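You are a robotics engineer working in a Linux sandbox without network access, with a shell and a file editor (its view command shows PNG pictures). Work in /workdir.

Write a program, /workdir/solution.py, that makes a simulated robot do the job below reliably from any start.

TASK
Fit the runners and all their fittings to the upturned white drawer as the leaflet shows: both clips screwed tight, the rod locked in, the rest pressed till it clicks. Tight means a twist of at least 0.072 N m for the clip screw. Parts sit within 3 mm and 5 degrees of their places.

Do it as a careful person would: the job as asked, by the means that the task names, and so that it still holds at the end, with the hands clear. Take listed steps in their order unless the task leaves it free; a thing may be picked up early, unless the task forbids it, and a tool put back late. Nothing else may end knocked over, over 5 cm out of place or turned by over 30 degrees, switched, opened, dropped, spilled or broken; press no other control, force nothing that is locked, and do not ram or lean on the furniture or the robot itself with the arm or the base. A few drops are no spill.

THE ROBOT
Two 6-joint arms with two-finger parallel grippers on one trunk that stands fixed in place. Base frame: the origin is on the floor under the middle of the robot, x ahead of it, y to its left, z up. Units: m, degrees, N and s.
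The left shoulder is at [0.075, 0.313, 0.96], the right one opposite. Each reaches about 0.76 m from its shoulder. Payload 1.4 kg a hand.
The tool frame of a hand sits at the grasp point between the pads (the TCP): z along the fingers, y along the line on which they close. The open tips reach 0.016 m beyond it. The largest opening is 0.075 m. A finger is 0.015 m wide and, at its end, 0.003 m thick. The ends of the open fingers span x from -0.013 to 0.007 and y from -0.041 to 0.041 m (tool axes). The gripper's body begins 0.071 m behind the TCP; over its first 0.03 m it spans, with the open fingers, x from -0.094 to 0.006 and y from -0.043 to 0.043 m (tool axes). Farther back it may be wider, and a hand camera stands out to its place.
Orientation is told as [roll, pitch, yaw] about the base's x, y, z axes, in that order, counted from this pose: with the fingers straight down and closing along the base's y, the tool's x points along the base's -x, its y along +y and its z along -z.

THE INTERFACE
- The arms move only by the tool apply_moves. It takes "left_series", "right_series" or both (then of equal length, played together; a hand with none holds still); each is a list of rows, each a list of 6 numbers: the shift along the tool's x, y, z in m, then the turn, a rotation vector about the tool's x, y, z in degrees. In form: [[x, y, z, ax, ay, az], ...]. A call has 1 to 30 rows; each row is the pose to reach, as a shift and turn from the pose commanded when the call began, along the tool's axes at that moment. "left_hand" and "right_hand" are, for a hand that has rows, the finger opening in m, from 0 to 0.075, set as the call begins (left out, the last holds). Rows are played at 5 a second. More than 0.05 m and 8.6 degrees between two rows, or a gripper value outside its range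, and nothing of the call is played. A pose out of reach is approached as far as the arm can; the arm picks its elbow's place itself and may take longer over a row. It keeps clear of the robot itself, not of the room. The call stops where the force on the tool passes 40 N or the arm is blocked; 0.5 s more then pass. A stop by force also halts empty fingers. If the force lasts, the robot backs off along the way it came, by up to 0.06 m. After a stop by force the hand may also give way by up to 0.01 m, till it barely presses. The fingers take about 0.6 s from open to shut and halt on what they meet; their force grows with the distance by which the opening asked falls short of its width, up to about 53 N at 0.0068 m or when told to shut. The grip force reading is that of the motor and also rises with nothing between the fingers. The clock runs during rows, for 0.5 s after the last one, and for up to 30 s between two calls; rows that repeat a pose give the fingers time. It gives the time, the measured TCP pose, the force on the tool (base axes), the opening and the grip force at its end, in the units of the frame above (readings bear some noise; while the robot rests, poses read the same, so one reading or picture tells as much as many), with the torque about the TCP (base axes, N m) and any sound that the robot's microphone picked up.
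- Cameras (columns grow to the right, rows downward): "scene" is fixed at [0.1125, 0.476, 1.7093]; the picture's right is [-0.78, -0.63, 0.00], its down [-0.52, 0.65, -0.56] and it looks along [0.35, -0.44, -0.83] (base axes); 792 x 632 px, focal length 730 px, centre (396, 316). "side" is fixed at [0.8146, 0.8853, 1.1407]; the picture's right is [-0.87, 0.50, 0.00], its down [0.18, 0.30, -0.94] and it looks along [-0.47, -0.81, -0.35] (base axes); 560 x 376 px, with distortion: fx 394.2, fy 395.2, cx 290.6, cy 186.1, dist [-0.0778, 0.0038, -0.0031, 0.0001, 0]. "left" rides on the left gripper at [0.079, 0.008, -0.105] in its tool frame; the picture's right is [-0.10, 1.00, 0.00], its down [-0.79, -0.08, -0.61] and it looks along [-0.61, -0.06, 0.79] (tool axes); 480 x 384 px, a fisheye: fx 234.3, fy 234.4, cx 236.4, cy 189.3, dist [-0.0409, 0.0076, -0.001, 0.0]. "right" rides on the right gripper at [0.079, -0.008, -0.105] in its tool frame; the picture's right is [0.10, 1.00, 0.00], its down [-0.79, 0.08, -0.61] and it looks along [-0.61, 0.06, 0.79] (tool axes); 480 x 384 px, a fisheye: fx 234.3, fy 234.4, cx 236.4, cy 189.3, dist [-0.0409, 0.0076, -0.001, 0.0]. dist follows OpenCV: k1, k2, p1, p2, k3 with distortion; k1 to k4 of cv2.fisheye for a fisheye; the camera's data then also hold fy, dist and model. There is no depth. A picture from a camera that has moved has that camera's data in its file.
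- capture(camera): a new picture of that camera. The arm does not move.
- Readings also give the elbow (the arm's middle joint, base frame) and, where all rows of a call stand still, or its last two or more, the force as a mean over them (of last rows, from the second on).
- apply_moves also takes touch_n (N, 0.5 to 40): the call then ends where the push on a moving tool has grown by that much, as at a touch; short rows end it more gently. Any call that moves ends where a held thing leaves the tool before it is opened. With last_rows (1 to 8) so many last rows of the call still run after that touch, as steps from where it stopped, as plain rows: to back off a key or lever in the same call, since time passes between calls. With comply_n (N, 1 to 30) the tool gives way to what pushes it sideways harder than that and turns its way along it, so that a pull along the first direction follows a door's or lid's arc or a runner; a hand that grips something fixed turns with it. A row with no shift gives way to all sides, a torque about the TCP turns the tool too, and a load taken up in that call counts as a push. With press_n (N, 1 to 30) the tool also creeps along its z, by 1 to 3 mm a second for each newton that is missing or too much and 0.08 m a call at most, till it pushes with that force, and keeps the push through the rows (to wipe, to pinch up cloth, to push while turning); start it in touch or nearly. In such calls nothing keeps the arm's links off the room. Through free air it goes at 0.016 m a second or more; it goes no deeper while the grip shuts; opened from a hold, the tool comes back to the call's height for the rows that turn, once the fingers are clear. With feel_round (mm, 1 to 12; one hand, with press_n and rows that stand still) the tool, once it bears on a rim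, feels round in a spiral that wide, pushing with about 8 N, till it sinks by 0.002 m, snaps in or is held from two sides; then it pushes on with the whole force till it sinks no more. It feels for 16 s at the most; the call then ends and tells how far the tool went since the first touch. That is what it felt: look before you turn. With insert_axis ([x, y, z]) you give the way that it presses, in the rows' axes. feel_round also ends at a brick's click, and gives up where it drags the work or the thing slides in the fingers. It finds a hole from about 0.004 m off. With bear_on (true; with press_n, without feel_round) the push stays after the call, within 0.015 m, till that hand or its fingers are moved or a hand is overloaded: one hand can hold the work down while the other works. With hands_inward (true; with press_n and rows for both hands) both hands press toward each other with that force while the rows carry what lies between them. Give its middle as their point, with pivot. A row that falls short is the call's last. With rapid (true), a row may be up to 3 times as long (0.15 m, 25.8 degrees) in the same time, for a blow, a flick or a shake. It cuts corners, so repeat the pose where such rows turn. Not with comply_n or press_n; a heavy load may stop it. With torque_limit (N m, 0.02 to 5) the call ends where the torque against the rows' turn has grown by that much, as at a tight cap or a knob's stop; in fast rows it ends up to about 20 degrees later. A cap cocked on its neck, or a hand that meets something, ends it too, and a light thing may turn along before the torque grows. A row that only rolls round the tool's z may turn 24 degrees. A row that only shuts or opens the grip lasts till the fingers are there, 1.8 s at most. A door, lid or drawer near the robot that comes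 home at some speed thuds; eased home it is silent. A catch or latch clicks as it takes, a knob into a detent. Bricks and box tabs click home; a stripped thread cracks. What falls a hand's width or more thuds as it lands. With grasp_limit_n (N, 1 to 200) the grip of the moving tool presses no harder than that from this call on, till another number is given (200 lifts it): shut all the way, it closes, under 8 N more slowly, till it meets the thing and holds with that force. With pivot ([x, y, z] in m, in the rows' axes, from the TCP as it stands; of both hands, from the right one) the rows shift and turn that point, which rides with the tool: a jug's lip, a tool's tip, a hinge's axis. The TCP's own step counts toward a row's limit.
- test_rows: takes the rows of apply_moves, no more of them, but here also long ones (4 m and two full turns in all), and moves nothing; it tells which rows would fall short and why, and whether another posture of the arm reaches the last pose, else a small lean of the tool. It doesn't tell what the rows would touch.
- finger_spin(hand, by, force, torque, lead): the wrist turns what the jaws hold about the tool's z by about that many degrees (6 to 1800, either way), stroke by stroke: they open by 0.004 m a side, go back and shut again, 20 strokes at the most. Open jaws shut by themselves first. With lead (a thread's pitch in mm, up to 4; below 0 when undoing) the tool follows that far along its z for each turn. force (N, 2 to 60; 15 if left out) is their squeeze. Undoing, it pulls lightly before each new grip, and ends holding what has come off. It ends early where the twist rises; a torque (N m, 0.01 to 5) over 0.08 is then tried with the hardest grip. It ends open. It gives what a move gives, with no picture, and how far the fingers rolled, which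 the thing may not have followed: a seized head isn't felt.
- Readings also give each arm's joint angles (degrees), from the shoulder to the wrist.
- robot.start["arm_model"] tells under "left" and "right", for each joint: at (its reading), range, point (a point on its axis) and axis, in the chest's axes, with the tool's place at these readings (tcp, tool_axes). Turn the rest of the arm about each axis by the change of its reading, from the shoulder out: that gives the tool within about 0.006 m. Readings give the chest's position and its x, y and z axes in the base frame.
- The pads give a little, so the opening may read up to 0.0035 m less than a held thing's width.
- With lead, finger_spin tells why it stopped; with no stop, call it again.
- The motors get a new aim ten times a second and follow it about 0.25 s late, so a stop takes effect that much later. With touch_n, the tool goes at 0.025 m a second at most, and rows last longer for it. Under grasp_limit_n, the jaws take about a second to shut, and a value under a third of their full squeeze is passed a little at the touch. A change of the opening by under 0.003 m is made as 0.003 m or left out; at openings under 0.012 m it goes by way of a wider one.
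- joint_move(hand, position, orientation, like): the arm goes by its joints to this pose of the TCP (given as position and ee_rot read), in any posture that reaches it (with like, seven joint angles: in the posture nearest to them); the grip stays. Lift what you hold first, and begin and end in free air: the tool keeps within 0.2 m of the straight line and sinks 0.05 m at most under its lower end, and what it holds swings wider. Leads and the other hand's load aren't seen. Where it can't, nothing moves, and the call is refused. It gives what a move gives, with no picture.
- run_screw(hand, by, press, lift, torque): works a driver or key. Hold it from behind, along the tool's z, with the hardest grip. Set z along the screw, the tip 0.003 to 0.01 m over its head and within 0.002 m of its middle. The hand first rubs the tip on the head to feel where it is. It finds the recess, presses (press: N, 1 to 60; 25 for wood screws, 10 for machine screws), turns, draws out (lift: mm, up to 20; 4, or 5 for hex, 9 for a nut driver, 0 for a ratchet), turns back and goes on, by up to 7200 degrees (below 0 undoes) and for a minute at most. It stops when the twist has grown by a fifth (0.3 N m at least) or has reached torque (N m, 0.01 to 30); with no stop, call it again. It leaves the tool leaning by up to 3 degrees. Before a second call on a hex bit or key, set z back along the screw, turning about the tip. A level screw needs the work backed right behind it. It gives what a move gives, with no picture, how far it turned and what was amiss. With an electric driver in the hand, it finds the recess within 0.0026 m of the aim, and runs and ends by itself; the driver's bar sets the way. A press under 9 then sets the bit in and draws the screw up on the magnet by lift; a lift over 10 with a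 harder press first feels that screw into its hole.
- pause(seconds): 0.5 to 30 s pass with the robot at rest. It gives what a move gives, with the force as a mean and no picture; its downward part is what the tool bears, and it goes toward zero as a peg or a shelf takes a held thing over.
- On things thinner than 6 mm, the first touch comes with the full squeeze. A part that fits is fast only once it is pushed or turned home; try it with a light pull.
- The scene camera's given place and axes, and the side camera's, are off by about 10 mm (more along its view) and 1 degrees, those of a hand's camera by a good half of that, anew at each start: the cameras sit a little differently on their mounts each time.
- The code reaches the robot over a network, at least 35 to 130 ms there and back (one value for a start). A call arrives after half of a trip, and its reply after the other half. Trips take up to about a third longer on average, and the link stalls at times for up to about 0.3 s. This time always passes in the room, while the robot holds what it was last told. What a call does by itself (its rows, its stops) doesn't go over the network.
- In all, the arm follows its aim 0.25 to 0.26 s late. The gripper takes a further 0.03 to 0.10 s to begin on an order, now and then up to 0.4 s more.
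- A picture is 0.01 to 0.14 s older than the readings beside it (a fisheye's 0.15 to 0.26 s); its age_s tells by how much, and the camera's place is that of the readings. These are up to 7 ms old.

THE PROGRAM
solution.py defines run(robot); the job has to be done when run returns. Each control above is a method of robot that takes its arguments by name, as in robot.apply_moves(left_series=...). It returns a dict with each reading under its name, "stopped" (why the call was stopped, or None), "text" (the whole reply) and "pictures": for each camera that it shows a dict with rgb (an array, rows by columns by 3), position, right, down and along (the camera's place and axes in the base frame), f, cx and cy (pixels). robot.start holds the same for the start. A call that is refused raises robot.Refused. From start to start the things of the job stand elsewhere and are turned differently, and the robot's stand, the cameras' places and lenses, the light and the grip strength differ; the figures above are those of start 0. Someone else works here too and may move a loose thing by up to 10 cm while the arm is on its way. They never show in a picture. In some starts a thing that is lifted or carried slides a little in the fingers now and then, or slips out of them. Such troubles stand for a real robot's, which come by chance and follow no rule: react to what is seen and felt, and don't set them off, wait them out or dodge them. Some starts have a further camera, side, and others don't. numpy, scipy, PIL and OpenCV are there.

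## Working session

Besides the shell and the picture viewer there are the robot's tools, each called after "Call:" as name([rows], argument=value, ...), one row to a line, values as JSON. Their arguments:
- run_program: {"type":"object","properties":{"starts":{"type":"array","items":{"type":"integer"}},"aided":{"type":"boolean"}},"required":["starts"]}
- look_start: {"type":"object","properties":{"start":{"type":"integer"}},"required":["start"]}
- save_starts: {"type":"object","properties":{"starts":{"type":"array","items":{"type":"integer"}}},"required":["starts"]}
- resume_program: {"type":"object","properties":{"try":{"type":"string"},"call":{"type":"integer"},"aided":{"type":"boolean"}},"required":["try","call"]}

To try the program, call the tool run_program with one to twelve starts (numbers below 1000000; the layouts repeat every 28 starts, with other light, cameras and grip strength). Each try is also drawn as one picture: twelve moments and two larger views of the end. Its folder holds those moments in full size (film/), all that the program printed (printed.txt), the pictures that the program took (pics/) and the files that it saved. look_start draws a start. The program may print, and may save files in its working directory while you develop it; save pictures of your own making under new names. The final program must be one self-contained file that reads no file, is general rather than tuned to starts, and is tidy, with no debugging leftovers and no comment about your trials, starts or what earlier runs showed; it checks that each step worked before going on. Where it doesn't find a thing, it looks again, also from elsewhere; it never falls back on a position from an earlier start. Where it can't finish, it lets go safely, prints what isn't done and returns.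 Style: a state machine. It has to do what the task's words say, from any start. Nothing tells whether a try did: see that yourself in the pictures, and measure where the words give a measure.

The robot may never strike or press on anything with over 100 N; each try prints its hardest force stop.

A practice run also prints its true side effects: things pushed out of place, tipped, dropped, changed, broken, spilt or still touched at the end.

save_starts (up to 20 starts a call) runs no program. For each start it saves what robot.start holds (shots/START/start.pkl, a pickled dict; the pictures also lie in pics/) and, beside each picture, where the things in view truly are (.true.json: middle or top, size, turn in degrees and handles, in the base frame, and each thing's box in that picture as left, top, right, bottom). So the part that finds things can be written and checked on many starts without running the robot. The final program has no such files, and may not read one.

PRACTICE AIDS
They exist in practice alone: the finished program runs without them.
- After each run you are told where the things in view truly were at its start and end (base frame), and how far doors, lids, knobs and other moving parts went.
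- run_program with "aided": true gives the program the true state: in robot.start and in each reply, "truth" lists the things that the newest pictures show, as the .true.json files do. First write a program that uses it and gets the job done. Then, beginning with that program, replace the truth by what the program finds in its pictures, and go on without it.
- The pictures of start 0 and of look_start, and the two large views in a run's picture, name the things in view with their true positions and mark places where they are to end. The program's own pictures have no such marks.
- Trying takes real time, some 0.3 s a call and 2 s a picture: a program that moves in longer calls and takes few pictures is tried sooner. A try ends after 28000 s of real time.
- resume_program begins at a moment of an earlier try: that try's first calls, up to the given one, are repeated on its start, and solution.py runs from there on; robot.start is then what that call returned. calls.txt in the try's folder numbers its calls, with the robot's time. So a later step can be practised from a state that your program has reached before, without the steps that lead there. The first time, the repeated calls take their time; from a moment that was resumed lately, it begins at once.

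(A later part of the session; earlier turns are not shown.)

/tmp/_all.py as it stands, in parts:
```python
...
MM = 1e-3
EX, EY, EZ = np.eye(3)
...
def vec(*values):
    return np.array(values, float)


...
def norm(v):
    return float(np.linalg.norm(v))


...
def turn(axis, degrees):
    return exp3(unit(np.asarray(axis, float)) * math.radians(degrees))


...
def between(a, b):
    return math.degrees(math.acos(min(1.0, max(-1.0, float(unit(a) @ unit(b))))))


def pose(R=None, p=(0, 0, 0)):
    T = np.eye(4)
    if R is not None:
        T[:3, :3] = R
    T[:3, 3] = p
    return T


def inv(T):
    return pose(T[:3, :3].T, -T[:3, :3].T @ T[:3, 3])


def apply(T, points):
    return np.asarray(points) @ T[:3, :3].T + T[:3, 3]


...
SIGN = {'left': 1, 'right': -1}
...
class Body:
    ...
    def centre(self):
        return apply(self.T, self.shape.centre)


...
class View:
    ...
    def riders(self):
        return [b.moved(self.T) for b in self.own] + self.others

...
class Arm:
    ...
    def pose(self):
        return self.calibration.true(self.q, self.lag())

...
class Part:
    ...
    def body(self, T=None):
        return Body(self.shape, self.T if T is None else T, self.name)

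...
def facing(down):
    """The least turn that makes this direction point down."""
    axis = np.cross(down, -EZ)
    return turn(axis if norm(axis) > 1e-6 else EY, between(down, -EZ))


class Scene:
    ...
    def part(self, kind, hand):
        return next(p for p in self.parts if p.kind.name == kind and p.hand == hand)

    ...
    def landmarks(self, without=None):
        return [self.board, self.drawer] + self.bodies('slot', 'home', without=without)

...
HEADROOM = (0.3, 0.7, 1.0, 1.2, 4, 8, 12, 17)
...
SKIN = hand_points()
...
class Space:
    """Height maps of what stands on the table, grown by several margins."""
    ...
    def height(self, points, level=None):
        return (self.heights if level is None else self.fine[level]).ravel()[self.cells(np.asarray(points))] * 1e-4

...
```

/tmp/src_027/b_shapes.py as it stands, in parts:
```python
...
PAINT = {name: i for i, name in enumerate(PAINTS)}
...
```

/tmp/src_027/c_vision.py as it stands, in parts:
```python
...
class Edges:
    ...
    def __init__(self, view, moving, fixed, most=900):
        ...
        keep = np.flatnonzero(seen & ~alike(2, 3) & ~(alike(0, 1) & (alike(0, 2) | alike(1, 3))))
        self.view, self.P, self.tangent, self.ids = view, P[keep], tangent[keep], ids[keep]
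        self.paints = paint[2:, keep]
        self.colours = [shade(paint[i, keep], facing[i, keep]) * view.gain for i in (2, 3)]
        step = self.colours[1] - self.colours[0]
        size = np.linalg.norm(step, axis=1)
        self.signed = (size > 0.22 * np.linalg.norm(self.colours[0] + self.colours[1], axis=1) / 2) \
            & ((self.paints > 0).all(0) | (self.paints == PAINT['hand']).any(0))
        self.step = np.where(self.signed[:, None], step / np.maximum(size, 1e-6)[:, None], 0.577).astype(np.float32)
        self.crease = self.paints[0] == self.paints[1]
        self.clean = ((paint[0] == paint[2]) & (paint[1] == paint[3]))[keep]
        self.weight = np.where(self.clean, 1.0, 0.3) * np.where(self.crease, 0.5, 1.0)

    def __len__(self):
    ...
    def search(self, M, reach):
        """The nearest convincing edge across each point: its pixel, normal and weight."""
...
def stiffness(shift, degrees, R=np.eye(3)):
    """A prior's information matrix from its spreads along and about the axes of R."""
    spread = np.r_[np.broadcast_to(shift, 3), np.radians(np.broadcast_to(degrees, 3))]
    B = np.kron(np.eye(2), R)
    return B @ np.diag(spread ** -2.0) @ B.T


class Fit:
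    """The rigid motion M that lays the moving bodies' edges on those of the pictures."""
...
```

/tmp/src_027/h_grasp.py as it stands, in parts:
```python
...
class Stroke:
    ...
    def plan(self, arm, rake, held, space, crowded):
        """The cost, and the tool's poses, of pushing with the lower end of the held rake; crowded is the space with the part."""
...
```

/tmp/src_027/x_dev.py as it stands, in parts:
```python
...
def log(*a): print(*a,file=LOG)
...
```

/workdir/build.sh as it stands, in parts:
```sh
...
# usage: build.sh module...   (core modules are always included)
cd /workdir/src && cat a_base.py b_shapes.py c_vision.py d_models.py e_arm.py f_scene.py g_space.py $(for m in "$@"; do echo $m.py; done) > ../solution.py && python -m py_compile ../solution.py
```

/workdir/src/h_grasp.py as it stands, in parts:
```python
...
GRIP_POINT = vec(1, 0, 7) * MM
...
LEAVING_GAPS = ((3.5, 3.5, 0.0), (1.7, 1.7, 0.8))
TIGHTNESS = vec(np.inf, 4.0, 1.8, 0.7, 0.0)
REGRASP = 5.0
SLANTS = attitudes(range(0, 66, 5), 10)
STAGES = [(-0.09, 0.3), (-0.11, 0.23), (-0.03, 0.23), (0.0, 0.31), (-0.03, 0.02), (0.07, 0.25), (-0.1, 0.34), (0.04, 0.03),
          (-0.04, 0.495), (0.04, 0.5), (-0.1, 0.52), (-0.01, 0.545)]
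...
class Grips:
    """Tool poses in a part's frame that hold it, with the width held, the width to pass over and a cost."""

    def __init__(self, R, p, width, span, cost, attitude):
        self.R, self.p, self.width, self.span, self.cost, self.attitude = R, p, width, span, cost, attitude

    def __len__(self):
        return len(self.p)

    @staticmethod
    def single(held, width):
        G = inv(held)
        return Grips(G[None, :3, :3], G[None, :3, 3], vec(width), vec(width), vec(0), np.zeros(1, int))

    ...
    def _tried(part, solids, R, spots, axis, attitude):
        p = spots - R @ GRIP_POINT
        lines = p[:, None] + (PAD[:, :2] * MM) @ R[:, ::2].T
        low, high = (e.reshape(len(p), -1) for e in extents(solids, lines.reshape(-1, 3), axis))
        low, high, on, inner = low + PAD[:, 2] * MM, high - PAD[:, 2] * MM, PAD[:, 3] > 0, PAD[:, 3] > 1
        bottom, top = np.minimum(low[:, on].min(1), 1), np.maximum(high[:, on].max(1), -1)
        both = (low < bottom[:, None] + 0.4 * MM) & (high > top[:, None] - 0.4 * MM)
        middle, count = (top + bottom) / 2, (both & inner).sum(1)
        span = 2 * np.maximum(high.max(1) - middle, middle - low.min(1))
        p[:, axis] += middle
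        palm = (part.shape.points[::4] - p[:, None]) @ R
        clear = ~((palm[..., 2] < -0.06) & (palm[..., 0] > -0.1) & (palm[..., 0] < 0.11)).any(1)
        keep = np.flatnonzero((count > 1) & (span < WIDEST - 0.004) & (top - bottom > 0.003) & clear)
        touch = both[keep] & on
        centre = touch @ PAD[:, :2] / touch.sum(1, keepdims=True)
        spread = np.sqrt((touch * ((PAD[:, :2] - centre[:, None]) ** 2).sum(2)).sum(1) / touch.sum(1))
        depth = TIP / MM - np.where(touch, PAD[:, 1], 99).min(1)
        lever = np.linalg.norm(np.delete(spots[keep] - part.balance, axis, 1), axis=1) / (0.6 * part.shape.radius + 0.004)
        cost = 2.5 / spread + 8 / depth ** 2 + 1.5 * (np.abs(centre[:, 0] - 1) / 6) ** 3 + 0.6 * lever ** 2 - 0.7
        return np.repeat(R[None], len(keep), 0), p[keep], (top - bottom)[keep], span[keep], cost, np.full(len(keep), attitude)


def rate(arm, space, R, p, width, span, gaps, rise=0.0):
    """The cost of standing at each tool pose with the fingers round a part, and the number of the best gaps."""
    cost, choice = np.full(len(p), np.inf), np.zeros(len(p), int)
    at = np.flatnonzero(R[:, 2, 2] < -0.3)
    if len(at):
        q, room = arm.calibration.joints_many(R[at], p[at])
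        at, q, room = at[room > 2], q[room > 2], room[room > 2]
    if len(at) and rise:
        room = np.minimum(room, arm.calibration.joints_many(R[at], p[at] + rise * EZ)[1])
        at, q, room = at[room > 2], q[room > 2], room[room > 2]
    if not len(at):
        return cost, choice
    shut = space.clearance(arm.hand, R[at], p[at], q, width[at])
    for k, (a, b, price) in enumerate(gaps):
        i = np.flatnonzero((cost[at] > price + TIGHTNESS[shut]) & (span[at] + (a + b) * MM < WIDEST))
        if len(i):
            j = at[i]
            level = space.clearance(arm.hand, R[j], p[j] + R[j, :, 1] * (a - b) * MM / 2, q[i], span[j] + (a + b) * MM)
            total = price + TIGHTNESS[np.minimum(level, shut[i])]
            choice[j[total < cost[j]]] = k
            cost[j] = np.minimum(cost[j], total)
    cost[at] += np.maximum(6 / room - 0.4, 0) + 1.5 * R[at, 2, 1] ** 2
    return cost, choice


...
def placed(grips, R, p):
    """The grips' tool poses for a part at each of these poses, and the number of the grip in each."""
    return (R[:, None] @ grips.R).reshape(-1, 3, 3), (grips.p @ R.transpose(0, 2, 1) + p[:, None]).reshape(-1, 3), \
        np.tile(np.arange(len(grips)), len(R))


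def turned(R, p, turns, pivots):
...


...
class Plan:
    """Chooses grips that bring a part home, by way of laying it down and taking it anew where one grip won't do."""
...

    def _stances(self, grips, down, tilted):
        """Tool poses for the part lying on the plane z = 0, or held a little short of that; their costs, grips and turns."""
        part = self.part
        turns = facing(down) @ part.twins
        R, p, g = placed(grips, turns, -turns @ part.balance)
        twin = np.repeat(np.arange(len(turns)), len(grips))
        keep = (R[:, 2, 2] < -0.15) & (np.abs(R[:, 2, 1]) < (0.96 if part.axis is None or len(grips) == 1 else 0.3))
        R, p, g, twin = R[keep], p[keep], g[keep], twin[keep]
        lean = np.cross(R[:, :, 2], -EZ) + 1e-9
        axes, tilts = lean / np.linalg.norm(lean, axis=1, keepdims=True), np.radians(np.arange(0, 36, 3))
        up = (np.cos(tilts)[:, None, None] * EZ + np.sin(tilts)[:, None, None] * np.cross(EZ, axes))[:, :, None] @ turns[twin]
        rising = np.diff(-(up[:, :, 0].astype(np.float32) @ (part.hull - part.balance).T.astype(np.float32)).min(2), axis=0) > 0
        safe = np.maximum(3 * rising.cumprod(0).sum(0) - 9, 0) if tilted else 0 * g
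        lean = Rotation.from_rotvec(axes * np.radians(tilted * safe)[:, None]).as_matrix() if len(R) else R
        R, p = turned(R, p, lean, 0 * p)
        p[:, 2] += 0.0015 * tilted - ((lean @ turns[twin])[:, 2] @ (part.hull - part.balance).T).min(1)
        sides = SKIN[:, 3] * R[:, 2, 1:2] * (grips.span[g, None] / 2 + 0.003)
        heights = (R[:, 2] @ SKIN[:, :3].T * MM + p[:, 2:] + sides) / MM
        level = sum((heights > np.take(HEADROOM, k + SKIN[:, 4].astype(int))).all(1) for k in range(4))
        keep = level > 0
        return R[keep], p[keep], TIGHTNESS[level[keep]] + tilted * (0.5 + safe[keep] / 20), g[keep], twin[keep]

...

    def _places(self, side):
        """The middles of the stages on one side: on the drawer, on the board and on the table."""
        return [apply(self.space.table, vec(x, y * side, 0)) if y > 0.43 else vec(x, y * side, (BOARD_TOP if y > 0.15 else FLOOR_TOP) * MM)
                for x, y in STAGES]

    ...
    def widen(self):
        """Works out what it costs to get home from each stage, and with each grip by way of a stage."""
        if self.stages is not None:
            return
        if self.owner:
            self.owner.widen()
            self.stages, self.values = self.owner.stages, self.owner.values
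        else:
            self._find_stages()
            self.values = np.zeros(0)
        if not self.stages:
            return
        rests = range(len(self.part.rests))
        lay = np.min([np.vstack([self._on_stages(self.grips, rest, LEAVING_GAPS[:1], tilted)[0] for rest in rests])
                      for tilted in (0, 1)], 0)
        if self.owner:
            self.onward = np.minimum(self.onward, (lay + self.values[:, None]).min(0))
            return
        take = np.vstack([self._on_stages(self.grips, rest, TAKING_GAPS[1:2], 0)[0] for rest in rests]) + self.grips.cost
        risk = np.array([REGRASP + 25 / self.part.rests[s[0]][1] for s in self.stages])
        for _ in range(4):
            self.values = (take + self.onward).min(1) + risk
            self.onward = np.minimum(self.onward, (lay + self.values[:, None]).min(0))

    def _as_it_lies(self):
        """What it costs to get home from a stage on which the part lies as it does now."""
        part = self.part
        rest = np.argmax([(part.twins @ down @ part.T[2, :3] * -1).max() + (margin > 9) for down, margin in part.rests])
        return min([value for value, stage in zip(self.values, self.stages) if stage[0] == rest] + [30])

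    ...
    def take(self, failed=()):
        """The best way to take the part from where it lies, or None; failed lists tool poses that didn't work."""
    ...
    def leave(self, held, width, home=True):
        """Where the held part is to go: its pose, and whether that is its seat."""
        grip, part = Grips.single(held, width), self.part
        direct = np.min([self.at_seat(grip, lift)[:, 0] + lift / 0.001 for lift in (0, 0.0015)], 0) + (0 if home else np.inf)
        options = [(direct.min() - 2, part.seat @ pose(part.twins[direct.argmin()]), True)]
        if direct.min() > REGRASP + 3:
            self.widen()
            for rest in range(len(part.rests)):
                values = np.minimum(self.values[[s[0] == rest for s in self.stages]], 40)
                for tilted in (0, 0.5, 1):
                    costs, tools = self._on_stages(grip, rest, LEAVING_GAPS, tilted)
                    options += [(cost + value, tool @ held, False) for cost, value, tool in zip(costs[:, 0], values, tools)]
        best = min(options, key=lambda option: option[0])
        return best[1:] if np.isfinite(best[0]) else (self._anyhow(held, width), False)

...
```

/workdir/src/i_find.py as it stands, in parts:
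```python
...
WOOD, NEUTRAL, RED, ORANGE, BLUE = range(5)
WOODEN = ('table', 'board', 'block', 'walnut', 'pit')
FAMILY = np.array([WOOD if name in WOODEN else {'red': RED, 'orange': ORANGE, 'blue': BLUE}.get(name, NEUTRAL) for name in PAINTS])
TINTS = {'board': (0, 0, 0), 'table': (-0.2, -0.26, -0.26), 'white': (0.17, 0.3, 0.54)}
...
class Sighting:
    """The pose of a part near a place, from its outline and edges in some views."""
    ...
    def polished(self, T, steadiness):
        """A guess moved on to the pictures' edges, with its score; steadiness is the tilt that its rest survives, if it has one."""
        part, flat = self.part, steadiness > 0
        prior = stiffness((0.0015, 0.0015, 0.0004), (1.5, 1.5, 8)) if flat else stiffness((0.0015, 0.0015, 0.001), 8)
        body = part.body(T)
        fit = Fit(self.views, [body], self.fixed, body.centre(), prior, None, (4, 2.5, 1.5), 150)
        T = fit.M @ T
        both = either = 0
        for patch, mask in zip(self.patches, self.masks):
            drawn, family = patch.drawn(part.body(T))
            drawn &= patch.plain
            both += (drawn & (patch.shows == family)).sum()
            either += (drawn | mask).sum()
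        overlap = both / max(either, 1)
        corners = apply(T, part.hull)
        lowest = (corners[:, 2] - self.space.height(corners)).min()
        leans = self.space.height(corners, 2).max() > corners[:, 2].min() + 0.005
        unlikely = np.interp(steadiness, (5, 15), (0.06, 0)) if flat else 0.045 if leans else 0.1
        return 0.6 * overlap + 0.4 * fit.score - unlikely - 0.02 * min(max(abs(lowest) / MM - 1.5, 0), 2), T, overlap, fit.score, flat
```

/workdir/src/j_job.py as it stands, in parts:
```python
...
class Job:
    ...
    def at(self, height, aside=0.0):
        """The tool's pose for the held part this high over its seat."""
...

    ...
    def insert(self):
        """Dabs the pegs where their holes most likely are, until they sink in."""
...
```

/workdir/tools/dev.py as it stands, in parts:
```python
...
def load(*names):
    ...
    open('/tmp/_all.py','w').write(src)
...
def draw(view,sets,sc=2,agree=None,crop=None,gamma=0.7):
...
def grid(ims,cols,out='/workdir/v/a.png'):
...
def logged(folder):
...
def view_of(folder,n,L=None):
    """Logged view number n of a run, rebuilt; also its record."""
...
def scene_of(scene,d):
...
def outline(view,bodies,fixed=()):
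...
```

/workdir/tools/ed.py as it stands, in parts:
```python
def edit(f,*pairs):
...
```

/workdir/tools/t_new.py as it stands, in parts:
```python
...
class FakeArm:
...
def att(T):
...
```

```bash
cd /workdir && export OMP_NUM_THREADS=1; cat src/b_shapes.py; python tools/sv.py 031_start361 3 1.3 157 158 159 160 161 162
```

```text
# ---------------------------------------------------------------- shapes: unions of convex solids, in mm

PAINTS = {
    'unknown': (120, 110, 100), 'table': (150, 108, 76), 'board': (178, 138, 88), 'block': (150, 104, 60),
    'white': (215, 198, 184), 'walnut': (120, 80, 50), 'pit': (62, 46, 30), 'bore': (105, 92, 82),
    'black': (42, 38, 36), 'deep': (20, 18, 17), 'steel': (122, 116, 116), 'grey': (112, 106, 102),
    'red': (160, 36, 30), 'blue': (48, 72, 128), 'orange': (205, 92, 26), 'ivory': (200, 185, 162),
    'hand': (46, 42, 41), 'yellow': (200, 150, 50), 'paper': (205, 185, 162)}
PAINT = {name: i for i, name in enumerate(PAINTS)}
COLOURS = np.array(list(PAINTS.values()), np.float32)
MARK = 0.04


def box(paint, x0, x1, y0, y1, z0, z1):
    return paint, np.array([[x, y, z] for x in (x0, x1) for y in (y0, y1) for z in (z0, z1)], float)


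def soft_box(paint, x0, x1, y0, y1, z0, z1, r):
    """A box with edges rounded by r."""
    h = math.sqrt(0.5)
    octant = np.array([[1, 0, 0], [0, 1, 0], [0, 0, 1], [h, h, 0], [h, 0, h], [0, h, h]]) * r
    inner = box(paint, x0 + r, x1 - r, y0 + r, y1 - r, z0 + r, z1 - r)[1]
    signs = box(paint, -1, 1, -1, 1, -1, 1)[1]
    return paint, np.vstack([c + s * octant for c, s in zip(inner, signs)])


def lathe(paint, x, y, profile, axis=2, sides=20):
    """A convex body of revolution; profile lists (radius, place along the axis)."""
    a = np.arange(sides) * 2 * math.pi / sides
    grow = 2 / (1 + math.cos(math.pi / sides))
    V = np.vstack([np.c_[x + grow * r * np.cos(a), y + grow * r * np.sin(a), np.full(sides, z)] for r, z in profile])
    return paint, np.roll(V, axis - 2, 1)


def peg(paint, x, y, r, z0, z1, axis=2, sides=20):
    return lathe(paint, x, y, [(r, z0), (r, z1)], axis, sides)


def round_hole(paint, x, y, r, z):
    return peg(paint, x, y, r, z - MARK, z + MARK, sides=16)


def slot_hole(paint, x, y, length, width, z):
    return box(paint, x - length / 2, x + length / 2, y - width / 2, y + width / 2, z - MARK, z + MARK)


def mirrored(solids, side):
    return [(paint, V * [1, side, 1]) for paint, V in solids]


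class Solid:
    def __init__(self, paint, V):
        self.paint, self.V = PAINT[paint], V
        hull = ConvexHull(V)
        planes, face = [], []
        for e in hull.equations:
            same = [i for i, p in enumerate(planes) if p[:3] @ e[:3] > 1 - 1e-7]
            face.append(same[0] if same else len(planes))
            if not same:
                planes.append(e)
        self.N, self.D = np.array(planes)[:, :3], np.array(planes)[:, 3]
        self.edges = [(*np.delete(hull.simplices[i], k), face[i], face[j])
                      for i, near in enumerate(hull.neighbors) for k, j in enumerate(near) if face[i] < face[j]]
        self.centre = (V.min(0) + V.max(0)) / 2
        self.radius = np.linalg.norm(V - self.centre, axis=1).max()
        self.flat = np.ptp(V, axis=0).min() < 3 * MARK * MM


class Shape:
    """Convex solids with points spread along their edges."""

    def __init__(self, solids, spacing):
        self.solids = [Solid(paint, V * MM) for paint, V in solids]
        self.V = np.vstack([s.V for s in self.solids])
        self.centre = (self.V.min(0) + self.V.max(0)) / 2
        self.radius = np.linalg.norm(self.V - self.centre, axis=1).max()
        rows, first = [], 0
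        for k, s in enumerate(self.solids):
            for a, b, f, g in s.edges:
                length = norm(s.V[a] - s.V[b])
                if length < 4 * MARK * MM or (s.flat and max(s.N[f][2], s.N[g][2]) < 0.9):
                    continue
                n = max(1, round(length / (spacing * MM * (0.5 if s.flat else 1))))
                rows += [[k, first + a, first + b, (i + 0.5) / n, *s.N[f], *s.N[g]] for i in range(n)]
            first += len(s.V)
        rows = np.array(rows)
        self.owner, self.a, self.b = rows[:, :3].astype(int).T
        self.t, self.n1, self.n2 = rows[:, 3:4], rows[:, 4:7], rows[:, 7:10]
        self.points = self.V[self.a] * (1 - self.t) + self.V[self.b] * self.t
        along = self.V[self.b] - self.V[self.a]
        self.tangents = along / np.linalg.norm(along, axis=1, keepdims=True)
        self.crease = (self.n1 * self.n2).sum(1) < math.cos(math.radians(40))


class Body:
    """A shape at a pose."""

    def __init__(self, shape, T, name=''):
        self.shape, self.T, self.name = shape, T, name

    def moved(self, M):
        return Body(self.shape, M @ self.T, self.name)

    def centre(self):
        return apply(self.T, self.shape.centre)


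def cast(origin, rays, bodies):
    """For unit rays from one origin: depth, body, solid, paint and normal of what each meets first."""
    n = len(rays)
    depth, which, part = np.full(n, np.inf), np.full(n, -1), np.full(n, -1)
    paint, normal = np.zeros(n, int), np.zeros((n, 3))
    for b, body in enumerate(bodies):
        R = body.T[:3, :3]
        o = (origin - body.T[:3, 3]) @ R
        near = _toward(rays, R @ (body.shape.centre - o), body.shape.radius)
        if not len(near):
            continue
        local = rays[near] @ R
        for k, s in enumerate(body.shape.solids):
            pick = _toward(local, s.centre - o, s.radius)
            if not len(pick):
                continue
            outside = s.N @ o + s.D
            slope = s.N @ local[pick].T
            front = np.flatnonzero(outside > 0)
            if not len(front):
                continue
            enter = outside[front, None] / np.maximum(-slope[front], 1e-12)
            leave = (-outside[outside <= 0, None] / np.maximum(slope[outside <= 0], 1e-12)).min(0)
            t = enter.max(0)
            hit = (t < leave) & (t < depth[near[pick]])
            at = near[pick[hit]]
            depth[at], which[at], part[at], paint[at] = t[hit], b, k, s.paint
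            normal[at] = s.N[front[enter[:, hit].argmax(0)]] @ R.T
    return depth, which, part, paint, normal


def _toward(rays, centre, radius):
    reach = centre @ centre - radius * radius
    return np.arange(len(rays)) if reach <= 0 else np.flatnonzero(rays @ centre > math.sqrt(reach))
```

View /workdir/v/a.png

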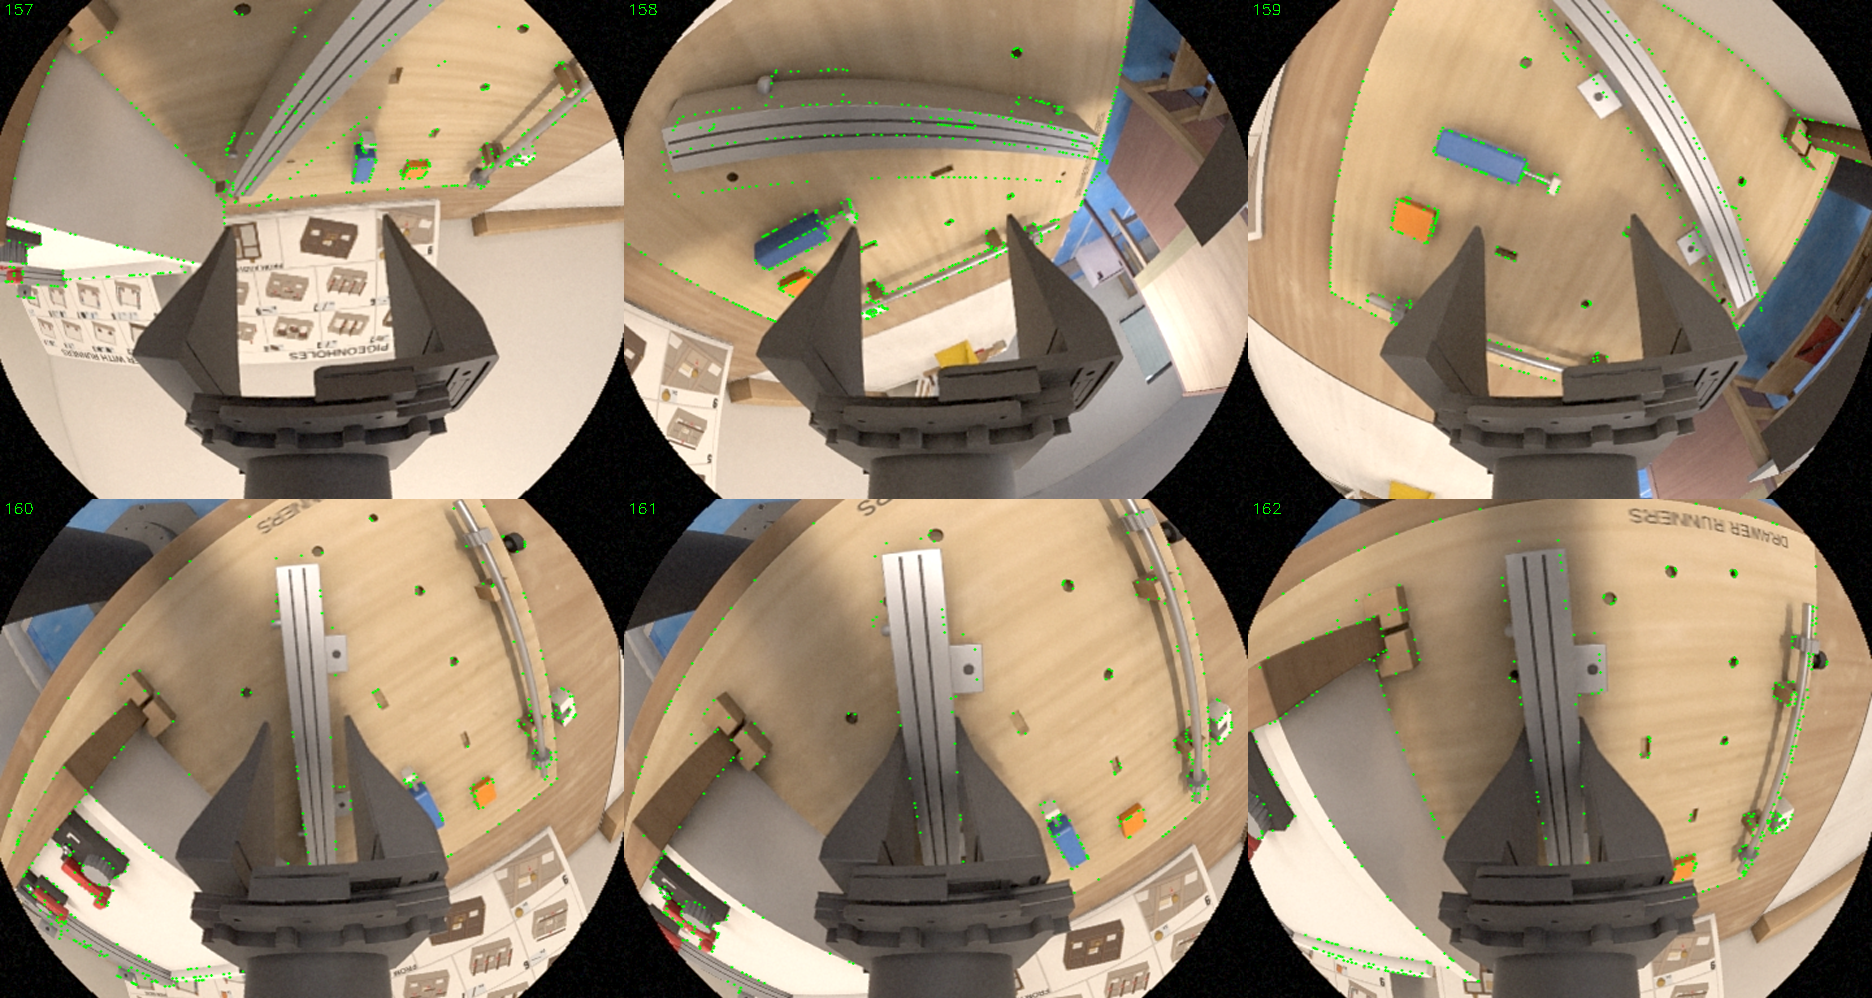

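```bash
cd /workdir && export OMP_NUM_THREADS=1; cat tools/t_sight.py; cat > tools/t_run.py <<'E'
"""t_run.py run part x y z views...: sighting with masks"""
import sys;sys.path.insert(0,'/workdir/tools');from dev import *
load('a_base','b_shapes','c_vision','d_models','e_arm','f_scene','g_space','i_find')
folder='/workdir/runs/'+sys.argv[1];L=logged(folder);scene=Scene();V=[]
for n in sys.argv[6:]: v,d=view_of(folder,int(n),L);V.append(v)
scene_of(scene,d);part=[p for p in scene.parts if p.name==sys.argv[2]][0];part.state='lost'
S=Sighting(part,V,scene,Space(scene),np.array(sys.argv[3:6],float)*MM)
for s,T,o,f,flat in S.ranked[:8]: print(round(s,2),round(o,2),round(f,2),flat,(part.body(T).centre()*1e3).round(1),'down',(-T[2,:3]).round(2),'x',T[:3,0].round(2))
ims=[]
for v,p,m in zip(V,S.patches,S.masks):
    px=outline(v,[part.body(S.T)],v.riders()+scene.landmarks())
    rgb=v.rgb.copy();q=p.pixels[m].astype(int);v.rgb[q[:,1],q[:,0]]*=vec(1,0.5,1);q=p.pixels[~p.plain].astype(int);v.rgb[q[:,1],q[:,0]]*=0.5
    ims.append(draw(v,[px],1));v.rgb=rgb
grid(ims,min(len(ims),4))
E
python tools/t_run.py 031_start361 "left runner" -29 231 42 156 157 158 159
```

```text
"""t_sight.py run_start bx,by 'part name' x,y,z views..."""
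import sys;sys.path.insert(0,'/workdir/tools');from dev import *
load('a_base','b_shapes','c_vision','d_models','e_arm','f_scene','g_space','i_find')
def sight(run,b,names,place,ns,show=None):
    folder='/workdir/runs/'+run;L=logged(folder);scene=Scene();V=[]
    for n in ns:
        v,d=view_of(folder,n,L);v.others=[Body(TRUNK,d.get('base',pose(None,(-b[0],-b[1],-.72))))];V.append(v)
    scene_of(scene,d)
    if 'table' in d: scene.table=Body(scene.table.shape,d['table'],'table');scene.ground=ground_heights(d['table'])
    sp=Space(scene);out=[]
    for name in names:
        p=[p for p in scene.parts if p.name==name][0];p.state='lost';s=Sighting(p,V,scene,sp,vec(*place)*MM)
        out.append((name,round(float(s.score),2),round(float(s.lead),2),round(float(getattr(s,'light',9)),2),s.T is not None and (p.body(s.T).centre()*1e3).round().tolist(),s.T is not None and round(between(s.T[:3,2],EZ)),np.round(s.ranked[0][2:4],2).tolist() if s.T is not None else 0))
        if show is not None and name==names[0]:
            for pt,m in zip(s.patches,s.masks):
                im=(np.clip(pt.rgb/np.percentile(pt.view.rgb,99),0,1)**.7*255).astype(np.uint8)[:,:,::-1].copy();a=im.copy();a[m.reshape(pt.size)]=(255,0,255);a[~pt.plain.reshape(pt.size)]//=3
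                if s.T is not None: dr=pt.drawn(p.body(s.T))[0].reshape(pt.size);a[dr&~cv2.erode(dr.astype(np.uint8),disk(1)).astype(bool)]=(0,255,0)
                show+=[cv2.resize(x,(200,200),interpolation=cv2.INTER_NEAREST) for x in(im,a)]
    print(run,ns,out)
if __name__=='__main__':
    S=[]
    sight('030_start280',(.45,.055),['right bearing','left bearing'],(45,-21.7,92),[95,96,97,98],S)
    sight('030_start280',(.45,.055),['left bearing','right bearing'],(265,69,11),[101,103],S)
    sight('030_start302',(.403,-.065),['left buffer','left wheel','left bearing'],(-186,322,7),[23,24,25,26],S)
    sight('030_start302',(.403,-.065),['right wheel','right buffer'],(-185,-267,7),[40,41,42,43],S)
    grid(S,8)
0.61 0.76 0.38 True [-30.6 235.   30.8] down [ 0.01  1.   -0.  ] x [ 0.87 -0.49 -0.01]
0.53 0.69 0.28 True [-30.6 234.9  30.8] down [-0.01 -1.    0.  ] x [-0.87  0.49  0.01]
0.46 0.66 0.22 True [-33.7 229.5  29.3] down [ 0.01 -0.58  0.81] x [ 0.88 -0.48 -0.01]
0.46 0.68 0.18 True [-34.8 229.8  35.4] down [-0.   -0.39 -0.92] x [ 0.88 -0.47  0.  ]
0.44 0.66 0.22 True [-32.4 232.6  36.6] down [-0.02 -0.41 -0.91] x [-0.88  0.47  0.02]
0.44 0.68 0.19 True [-32.3 233.2  28.1] down [ 0.03 -0.57  0.82] x [-0.88  0.47 -0.03]
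0.38 0.68 0.14 False [-30.8 232.2  34.4] down [0.04 0.82 0.57] x [ 0.88 -0.47 -0.04]
0.37 0.65 0.15 False [-36.9 226.8  35.3] down [0.04 0.82 0.58] x [-0.88  0.46 -0.04]
```

View /workdir/v/a.png

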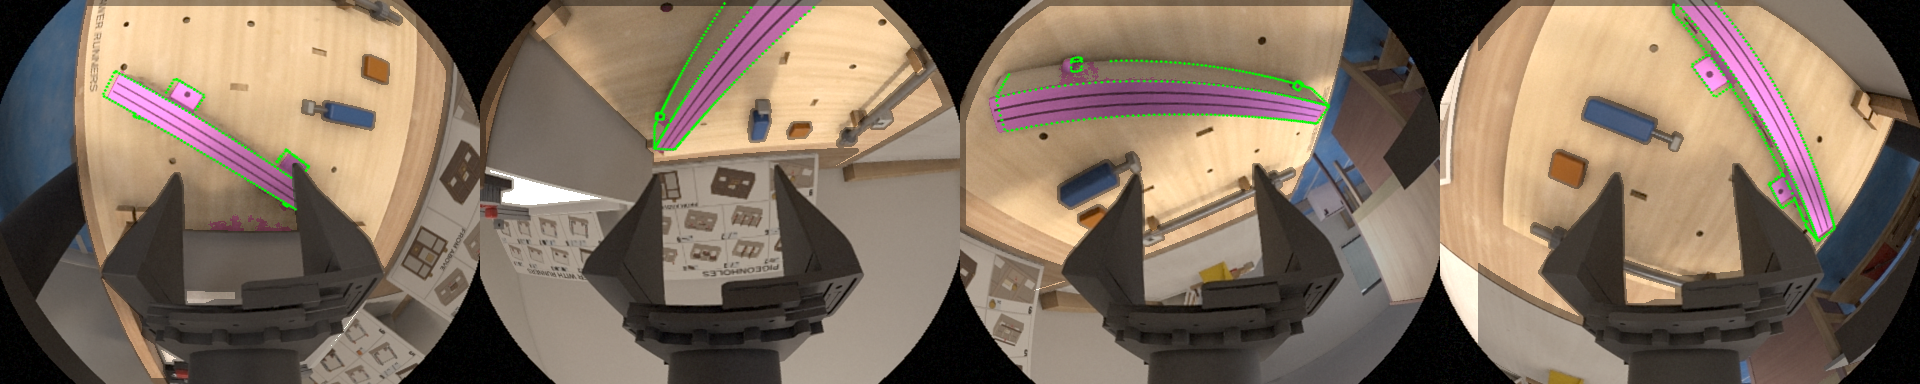

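```bash
cd /workdir && export OMP_NUM_THREADS=1; cat tools/ed.py; cat > tools/t_run2.py <<'E'
import sys,re;sys.path.insert(0,'/workdir/tools');from dev import *
load('a_base','b_shapes','c_vision','d_models','e_arm','f_scene','g_space','i_find')
def cases(run,name):
    lines=open(f'/workdir/runs/{run}/log.txt').read().split('\n');out=[];cur=None
    for l in lines:
        m=re.search(r'laid \[(.*?)\] TRUE\(\[(.*?)\]',l)
        if m: cur=[np.array(m[1].split(),float),np.array(m[2].split(),float),[]]
        m=re.search(r' view (\d+)',l)
        if m and cur: cur[2].append(int(m[1]))
        if ' == ' in l and cur:
            if name in l: out.append(cur)
            cur=None
    return out
for run,name in (('031_start361','left runner'),):
    folder='/workdir/runs/'+run;L=logged(folder);scene=Scene()
    for place,true,ns in cases(run,name)[:int(sys.argv[1])]:
        V=[]
        for n in ns: v,d=view_of(folder,n,L);V.append(v)
        scene_of(scene,d);part=[p for p in scene.parts if p.name==name][0];part.state='lost'
        for k in (2,len(V)):
            S=Sighting(part,V[:k],scene,Space(scene),place*MM);T=S.T
            print(k,round(S.score,2),round(S.lead,2),np.round(S.ranked[0][2:4],2),(part.body(T).centre()*1e3-true).round(1),(-T[2,:3]).round(1),end=' | ')
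        print()
E
python tools/t_run2.py 7; python - <<'E'
import sys;sys.path.insert(0,'/workdir/tools');from ed import edit
edit('c_vision.py',("""        self.step = np.where(self.signed[:, None], step / np.maximum(size, 1e-6)[:, None], 0.577).astype(np.float32)
""","""        step = np.where(self.signed[:, None], step / np.maximum(size, 1e-6)[:, None], 0.577)
        mirror = (self.paints == PAINT['steel']) & np.isin(self.paints[::-1], WOODEN)
        cooling = np.outer(1.0 * mirror[1] - mirror[0], vec(-0.707, 0, 0.707))
        self.step = np.where(mirror.any(0)[:, None], cooling, step).astype(np.float32)
"""))
edit('b_shapes.py',("MARK = 0.04","WOODEN = [PAINT[name] for name in ('table', 'board', 'block', 'walnut', 'pit')]\nMARK = 0.04"))
edit('i_find.py',("WOODEN = ('table', 'board', 'block', 'walnut', 'pit')\n",""),("WOOD if name in WOODEN","WOOD if PAINT[name] in WOODEN"),
("""        prior = stiffness((0.0015, 0.0015, 0.0004), (1.5, 1.5, 8)) if flat else stiffness((0.0015, 0.0015, 0.001), 8)
        body = part.body(T)
        fit = Fit(self.views, [body], self.fixed, body.centre(), prior, None, (4, 2.5, 1.5), 150)
""","""        body, slack, long = part.body(T), max(0.0015, 0.05 * part.shape.radius), part.shape.radius > 0.06
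        prior = stiffness((slack, slack, 0.0004), (1.5, 1.5, 8)) if flat else stiffness((slack, slack, 0.001), 8)
        fit = Fit(self.views, [body], self.fixed, body.centre(), prior, None, (9, 6) * long + (4, 2.5, 1.5), 150 + 250 * long)
"""))
E
python tools/t_run2.py 7
```

```text
def edit(f,*pairs):
    s=open('/workdir/src/'+f).read()
    for a,b in pairs:
        if isinstance(a,tuple):
            i=s.index(a[0]);j=s.index(a[1],i) if a[1] else len(s);s=s[:i]+b+s[j:]
        else:
            assert s.count(a)==1,(f,a,s.count(a));s=s.replace(a,b)
    open('/workdir/src/'+f,'w').write(s)
2 0.41 0.02 [0.63 0.19] [-6.4 -1.8 -0.8] [-0.  1. -0.] | 4 0.61 0.08 [0.76 0.38] [-3.9  2.  -0.2] [ 0.  1. -0.] | 
2 0.75 0.11 [0.9  0.54] [-0.5  0.1 -0. ] [ 0.  1. -0.] | 2 0.75 0.11 [0.9  0.54] [-0.5  0.1 -0. ] [ 0.  1. -0.] | 
2 0.67 0.09 [0.8  0.46] [-0.8 -0.2  0. ] [-0. -1.  0.] | 2 0.67 0.09 [0.8  0.46] [-0.8 -0.2  0. ] [-0. -1.  0.] | 
2 0.64 0.09 [0.77 0.46] [ 1.7 -0.3 -0. ] [ 0. -1.  0.] | 2 0.64 0.09 [0.77 0.46] [ 1.7 -0.3 -0. ] [ 0. -1.  0.] | 
2 0.46 0.02 [0.62 0.22] [2.  3.6 1.1] [-0.  1. -0.] | 4 0.6 0.07 [0.78 0.32] [1.3 2.6 1.8] [-0.  1. -0.] | 
2 0.69 0.06 [0.88 0.4 ] [0.1 0.9 0.9] [ 0.  1. -0.] | 2 0.69 0.06 [0.88 0.4 ] [0.1 0.9 0.9] [ 0.  1. -0.] | 
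2 0.62 0.09 [0.78 0.39] [-0.2  0.7  0.7] [-0. -1. -0.] | 4 0.76 0.11 [0.92 0.52] [-0.4  0.2  0.3] [ 0.  1. -0.] | Traceback (most recent call last):
  File "/workdir/tools/t_run2.py", line 21, in <module>
    S=Sighting(part,V[:k],scene,Space(scene),place*MM);T=S.T
  File "/tmp/_all.py", line 1603, in __init__
    self.ranked = sorted((self.polished(*guess) for guess in self._guesses()), key=lambda found: -found[0])
                  ~~~~~~^^^^^^^^^^^^^^^^^^^^^^^^^^^^^^^^^^^^^^^^^^^^^^^^^^^^^^^^^^^^^^^^^^^^^^^^^^^^^^^^^^^
  File "/tmp/_all.py", line 1603, in <genexpr>
    self.ranked = sorted((self.polished(*guess) for guess in self._guesses()), key=lambda found: -found[0])
                          ~~~~~~~~~~~~~^^^^^^^^
  File "/tmp/_all.py", line 1672, in polished
    fit = Fit(self.views, [body], self.fixed, body.centre(), prior, None, (9, 6) * long + (4, 2.5, 1.5), 150 + 250 * long)
                                                                          ~~~~~~~^~~~~~
TypeError: can't multiply sequence by non-int of type 'numpy.bool'
```

```bash
cd /workdir && export OMP_NUM_THREADS=1; sed -i 's/max(0.0015, 0.05 \* part.shape.radius), part.shape.radius > 0.06/max(0.0015, 0.05 * part.shape.radius), int(part.shape.radius > 0.06)/' src/i_find.py; python tools/t_run2.py 10
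```

```text
2 0.71 0.28 [0.76 0.63] [ 0.4 -0.4 -0.2] [0. 1. 0.] | 4 0.69 0.09 [0.76 0.59] [ 0.2 -0.3 -0.2] [ 0.  1. -0.] | 
2 0.81 0.11 [0.89 0.69] [-0.1 -0.2 -0.5] [-0.  1.  0.] | 2 0.81 0.11 [0.89 0.69] [-0.1 -0.2 -0.5] [-0.  1.  0.] | 
2 0.82 0.1 [0.89 0.7 ] [-0.7 -0.3 -0.2] [-0.  1.  0.] | 2 0.82 0.1 [0.89 0.7 ] [-0.7 -0.3 -0.2] [-0.  1.  0.] | 
2 0.79 0.1 [0.86 0.69] [-0.1 -0.4 -0.2] [-0.  1.  0.] | 2 0.79 0.1 [0.86 0.69] [-0.1 -0.4 -0.2] [-0.  1.  0.] | 
2 0.63 0.06 [0.67 0.57] [0.1 0.4 0.1] [-0.  1. -0.] | 4 0.72 0.08 [0.8 0.6] [-0.   0.4 -0. ] [-0.  1. -0.] | 
2 0.8 0.11 [0.88 0.69] [-0.1  0.  -0.3] [0. 1. 0.] | 2 0.8 0.11 [0.88 0.69] [-0.1  0.  -0.3] [0. 1. 0.] | 
2 0.8 0.11 [0.87 0.69] [-0.3 -0.  -0.1] [-0.  1.  0.] | 4 0.81 0.08 [0.91 0.65] [-0.1 -0.  -0. ] [-0.  1.  0.] | 
2 0.8 0.11 [0.89 0.67] [ 0.2  0.5 -0.2] [-0.  1.  0.] | 2 0.8 0.11 [0.89 0.67] [ 0.2  0.5 -0.2] [-0.  1.  0.] | 
2 0.81 0.11 [0.88 0.7 ] [-0.3 -0.5 -0.3] [0. 1. 0.] | 3 0.82 0.1 [0.91 0.68] [-0.2 -0.5 -0.1] [0. 1. 0.] | 
2 0.81 0.11 [0.9  0.69] [-0.2 -0.3 -0.3] [-0.  1.  0.] | 3 0.8 0.1 [0.91 0.64] [-0.1 -0.3 -0.1] [-0.  1.  0.] | 
```

```bash
cd /workdir && export OMP_NUM_THREADS=1; python - <<'E'
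import sys;sys.path.insert(0,'/workdir/tools');from ed import edit
edit('h_grasp.py',
("REGRASP = 5.0\n","REGRASP = 5.0\nTIPS = (0, 24, 51, 12)\n"),
("""        return np.repeat(R[None], len(keep), 0), p[keep], (top - bottom)[keep], span[keep], cost, np.full(len(keep), attitude)
""","""        family = 8 * attitude + np.fix(spots[keep, 0] / 0.0255).astype(int)
        return np.repeat(R[None], len(keep), 0), p[keep], (top - bottom)[keep], span[keep], cost, family
"""),
("""    \"\"\"Tool poses in a part's frame that hold it, with the width held, the width to pass over and a cost.\"\"\"

    def __init__(self, R, p, width, span, cost, attitude):
        self.R, self.p, self.width, self.span, self.cost, self.attitude = R, p, width, span, cost, attitude
""","""    \"\"\"Tool poses in a part's frame that hold it, with the width held, the width to pass over, a cost,
    and a number that grips of one attitude at about one place share.\"\"\"

    def __init__(self, R, p, width, span, cost, family):
        self.R, self.p, self.width, self.span, self.cost, self.family = R, p, width, span, cost, family
"""),
("    at = np.flatnonzero(R[:, 2, 2] < -0.3)\n    if len(at):\n        q, room","    at = np.flatnonzero(R[:, 2, 2] < -0.25)\n    if len(at):\n        q, room"),
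(("    def _stances(","    def _places("),'''    def _stances(self, grips, down, tip):
        """Tool poses for the part lying on the plane z = 0, or held up to tip degrees short of that, from where it falls
        into place; their costs, grips and turns."""
        part = self.part
        turns, corners = facing(down) @ part.twins, (part.hull - part.balance).T.astype(np.float32)
        R, p, g = placed(grips, turns, -turns @ part.balance)
        twin = np.repeat(np.arange(len(turns)), len(grips))
        keep = R[:, 2, 2] < -math.cos(math.radians(75 + tip))
        keep &= (np.abs(R[:, 2, 1]) < 0.3) | (part.axis is None or len(grips) == 1)
        R, p, g, twin = R[keep], p[keep], g[keep], twin[keep]
        lean = np.cross(R[:, :, 2], -EZ) + 1e-9
        axes, tilts = lean / np.linalg.norm(lean, axis=1, keepdims=True), np.radians(np.arange(0, tip + 10, 3))
        up = (np.cos(tilts)[:, None, None] * EZ + np.sin(tilts)[:, None, None] * np.cross(EZ, axes))[:, :, None] @ turns[twin]
        tall = -(up[:, :, 0].astype(np.float32) @ corners).min(2)
        steps = np.maximum((np.diff(tall, axis=0) > 0).cumprod(0).sum(0) - 3, 0)
        steps = np.minimum(steps, (tall - tall[0] < 0.016).cumprod(0).sum(0) - 1)
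        R, p = turned(R, p, Rotation.from_rotvec(axes * tilts[steps, None]).as_matrix() if len(R) else R, 0 * p)
        fall = tall[steps, np.arange(len(p))] - tall[0]
        p[:, 2] += 0.0015 * (tip > 0) + tall[0] + fall
        sides = SKIN[:, 3] * R[:, 2, 1:2] * (grips.span[g, None] / 2 + 0.003)
        heights = (R[:, 2] @ SKIN[:, :3].T * MM + p[:, 2:] + sides) / MM
        level = sum((heights > np.take(HEADROOM, k + SKIN[:, 4].astype(int))).all(1) for k in range(4))
        cost = TIGHTNESS[level] + 0.5 * (tip > 0) + 0.15 * steps + np.maximum(steps - 8, 0) + (fall / 0.009) ** 2
        keep = (level > 0) & (R[:, 2, 2] < -0.25)
        return R[keep], p[keep], cost[keep], g[keep], twin[keep]

    def _on_stages(self, grips, rest, gaps, tip):
        """For each stage of this rest and each grip: the cost of standing there, and the tool poses that were judged."""
        stages = [s for s in self.stages if s[0] == rest]
        costs = np.full((len(stages), len(grips)), np.inf)
        if not stages:
            return costs, []
        R, p, flat, g, twin = self._stances(grips, self.part.rests[rest][0], tip)
        if not len(p):
            return costs, []
        order = np.argsort(flat + 0.3 * grips.cost[g])
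        _, first, member = np.unique((twin * 10000 + grips.family[g])[order], return_index=True, return_inverse=True)
        first, member = order[first], member[np.argsort(order)]
        frames = np.array([s[1] for s in stages])
        Rs, ps, _ = placed(Grips(R[first], p[first], *[None] * 4), frames[:, :3, :3], frames[:, :3, 3])
        each = np.tile(g[first], len(stages))
        cost = rate(self.arm, self.space, Rs, ps, grips.width[each], grips.span[each], gaps, 0.02)[0].reshape(len(stages), -1)
        cost = cost[:, member] + flat - np.minimum(flat[first][member], np.minimum(cost[:, member], 4))
        np.minimum.at(costs, (np.arange(len(stages))[:, None], g), cost)
        return costs, [frame @ pose(R[i], p[i]) for frame, i in zip(frames, cost.argmin(1))]

'''),
("""        lay = np.min([np.vstack([self._on_stages(self.grips, rest, LEAVING_GAPS[:1], tilted)[0] for rest in rests])
                      for tilted in (0, 1)], 0)
""","""        tips = TIPS[:2 + (self.part.kind.name == 'runner')]
        lay = np.min([np.vstack([self._on_stages(self.grips, rest, LEAVING_GAPS[:1], tip)[0] for rest in rests]) for tip in tips], 0)
"""),
("""                values = np.minimum(self.values[[s[0] == rest for s in self.stages]], 40)
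                for tilted in (0, 0.5, 1):
                    costs, tools = self._on_stages(grip, rest, LEAVING_GAPS, tilted)
""","""                values = np.minimum(self.values[[s[0] == rest for s in self.stages]], 90)
                for tip in TIPS:
                    costs, tools = self._on_stages(grip, rest, LEAVING_GAPS, tip)
"""),
("if stage[0] == rest] + [30])","if stage[0] == rest] + [80])"))
E
cat > tools/t_right.py <<'E'
"""planning chain for a runner on its lug side"""
import sys;sys.path.insert(0,'/workdir/tools');exec(open('/workdir/tools/t_new.py').read().split("if __name__")[0])
def chain_of(bx,by,hand,at,yaw,rest=4,name='runner'):
    global scene
    scene=Scene();arm=FakeArm(hand,pose(None,(bx,by,.72)));p=scene.part(name,hand)
    for o in scene.parts:
        if o.kind.name in('clip','screw','wheel','lever') and o is not p: o.T,o.state=o.seat,'home'
    down=[d for d,m in p.rests if between(d,rest*vec(1,p.side,1))<10][0]
    R=turn(EZ,yaw)@facing(down);p.T=pose(R,vec(at[0],at[1]*p.side,at[2])*MM-R@p.balance*vec(1,1,0)-EZ*(R[2]@p.hull.T).min());p.state='loose';o=''
    for i in range(6):
        t0=time.time();plan=Plan(arm,p,Space(scene,p));t=plan.take()
        if t is None: o+=' NONE';break
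        T,home=plan.leave(t.held,t.width,not t.rough)
        o+=f' | {t.strain:.1f}/{t.cost:.1f}{"R"*t.rough} x{apply(inv(t.held),GRIP_POINT)[0]*1e3:.0f} {att(t.tool)[:7]}>{att(T@inv(t.held))[:7]} {(T[:2,3]*1e3).round()} t{between(T[:3,2],EZ):.0f} {time.time()-t0:.0f}s'
        if home: break
        R=T[:3,:3]
        for k in range(400):
            H=p.hull-p.balance;c=[turn(EZ,a)@turn(EX,0.7)@turn(EZ,-a)@R for a in range(0,360,3)]+[R];h=[-(r[2]@H.T).min() for r in c]
            if np.argmin(h)==len(c)-1: break
            R=c[np.argmin(h)]
        down=min((d for d,m in p.rests),key=lambda d:(R@d)[2]);R=facing(R@down)@R;c=apply(T,p.balance);g=Space(scene,p).height(c)
        p.T=pose(R,c*vec(1,1,0)-R@p.balance*vec(1,1,0)+EZ*(g-(R[2]@p.hull.T).min()))
    print(bx,by,hand,o,flush=True)
if __name__=='__main__':
    chain_of(.353,-.015,'left',(205,367,0),90,EY)
    for bx,by in((.353,-.115),(.453,.035),(.553,-.065)):
        for hand in SIGN: chain_of(bx,by,hand,(-20,220,18),0,EY)
E
python tools/t_right.py
```

```text
0.353 -0.015 left  | -0.1/19.5 x0 lean10c>lean68f [-12. 541.] t23 1s | 0.5/0.8 x-0 lean30c>lean20c [  5. 114.] t0 0s
0.353 -0.115 left  | -0.1/19.5 x0 lean10f>lean68c [-11. 541.] t23 1s | 1.0/20.6 x0 lean47c>lean10c [-30. 219.] t90 1s | -0.1/19.5 x0 lean10f>lean68c [-11. 541.] t23 1s | 1.0/20.6 x0 lean47c>lean10c [-30. 219.] t90 1s | -0.1/19.5 x0 lean10f>lean68c [-11. 541.] t23 1s | 1.0/20.6 x0 lean47c>lean10c [-30. 219.] t90 1s
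0.353 -0.115 right  | -0.1/19.5 x0 lean10f>lean68c [  -8. -541.] t23 1s | 0.9/20.5 x0 lean47c>lean10c [ -30. -219.] t90 0s | -0.1/19.5 x0 lean10f>lean68c [  -8. -541.] t23 0s | 0.9/20.5 x0 lean47c>lean10c [ -30. -219.] t90 0s | -0.1/19.5 x0 lean10f>lean68c [  -8. -541.] t23 0s | 0.9/20.5 x0 lean47c>lean10c [ -30. -219.] t90 0s
0.453 0.035 left  | -0.1/19.5 x0 lean10f>lean68c [ -8. 541.] t23 1s | 0.9/20.5 x0 lean47c>lean68f [ -9. 541.] t23 1s | 0.5/0.8 x-0 lean30c>lean20c [  5. 114.] t0 0s
0.453 0.035 right  | -0.1/19.5 x0 lean10f>lean68c [  -8. -541.] t23 1s | 0.9/20.5 x0 lean47c>lean10c [ -30. -219.] t90 0s | -0.1/19.5 x0 lean10f>lean68c [  -8. -541.] t23 0s | 0.9/20.5 x0 lean47c>lean10c [ -30. -219.] t90 0s | -0.1/19.5 x0 lean10f>lean68c [  -8. -541.] t23 0s | 0.9/20.5 x0 lean47c>lean10c [ -30. -219.] t90 0s
0.553 -0.065 left  | -0.1/20.1 x0 lean10c>lean68f [-12. 541.] t23 1s | 0.6/1.5 x-26 lean30c>lean20c [  5. 114.] t0 0s
0.553 -0.065 right  | -0.1/19.5 x0 lean10c>lean68f [ -12. -541.] t23 1s | 0.5/0.8 x-0 lean30c>lean20c [   5. -114.] t0 0s
```

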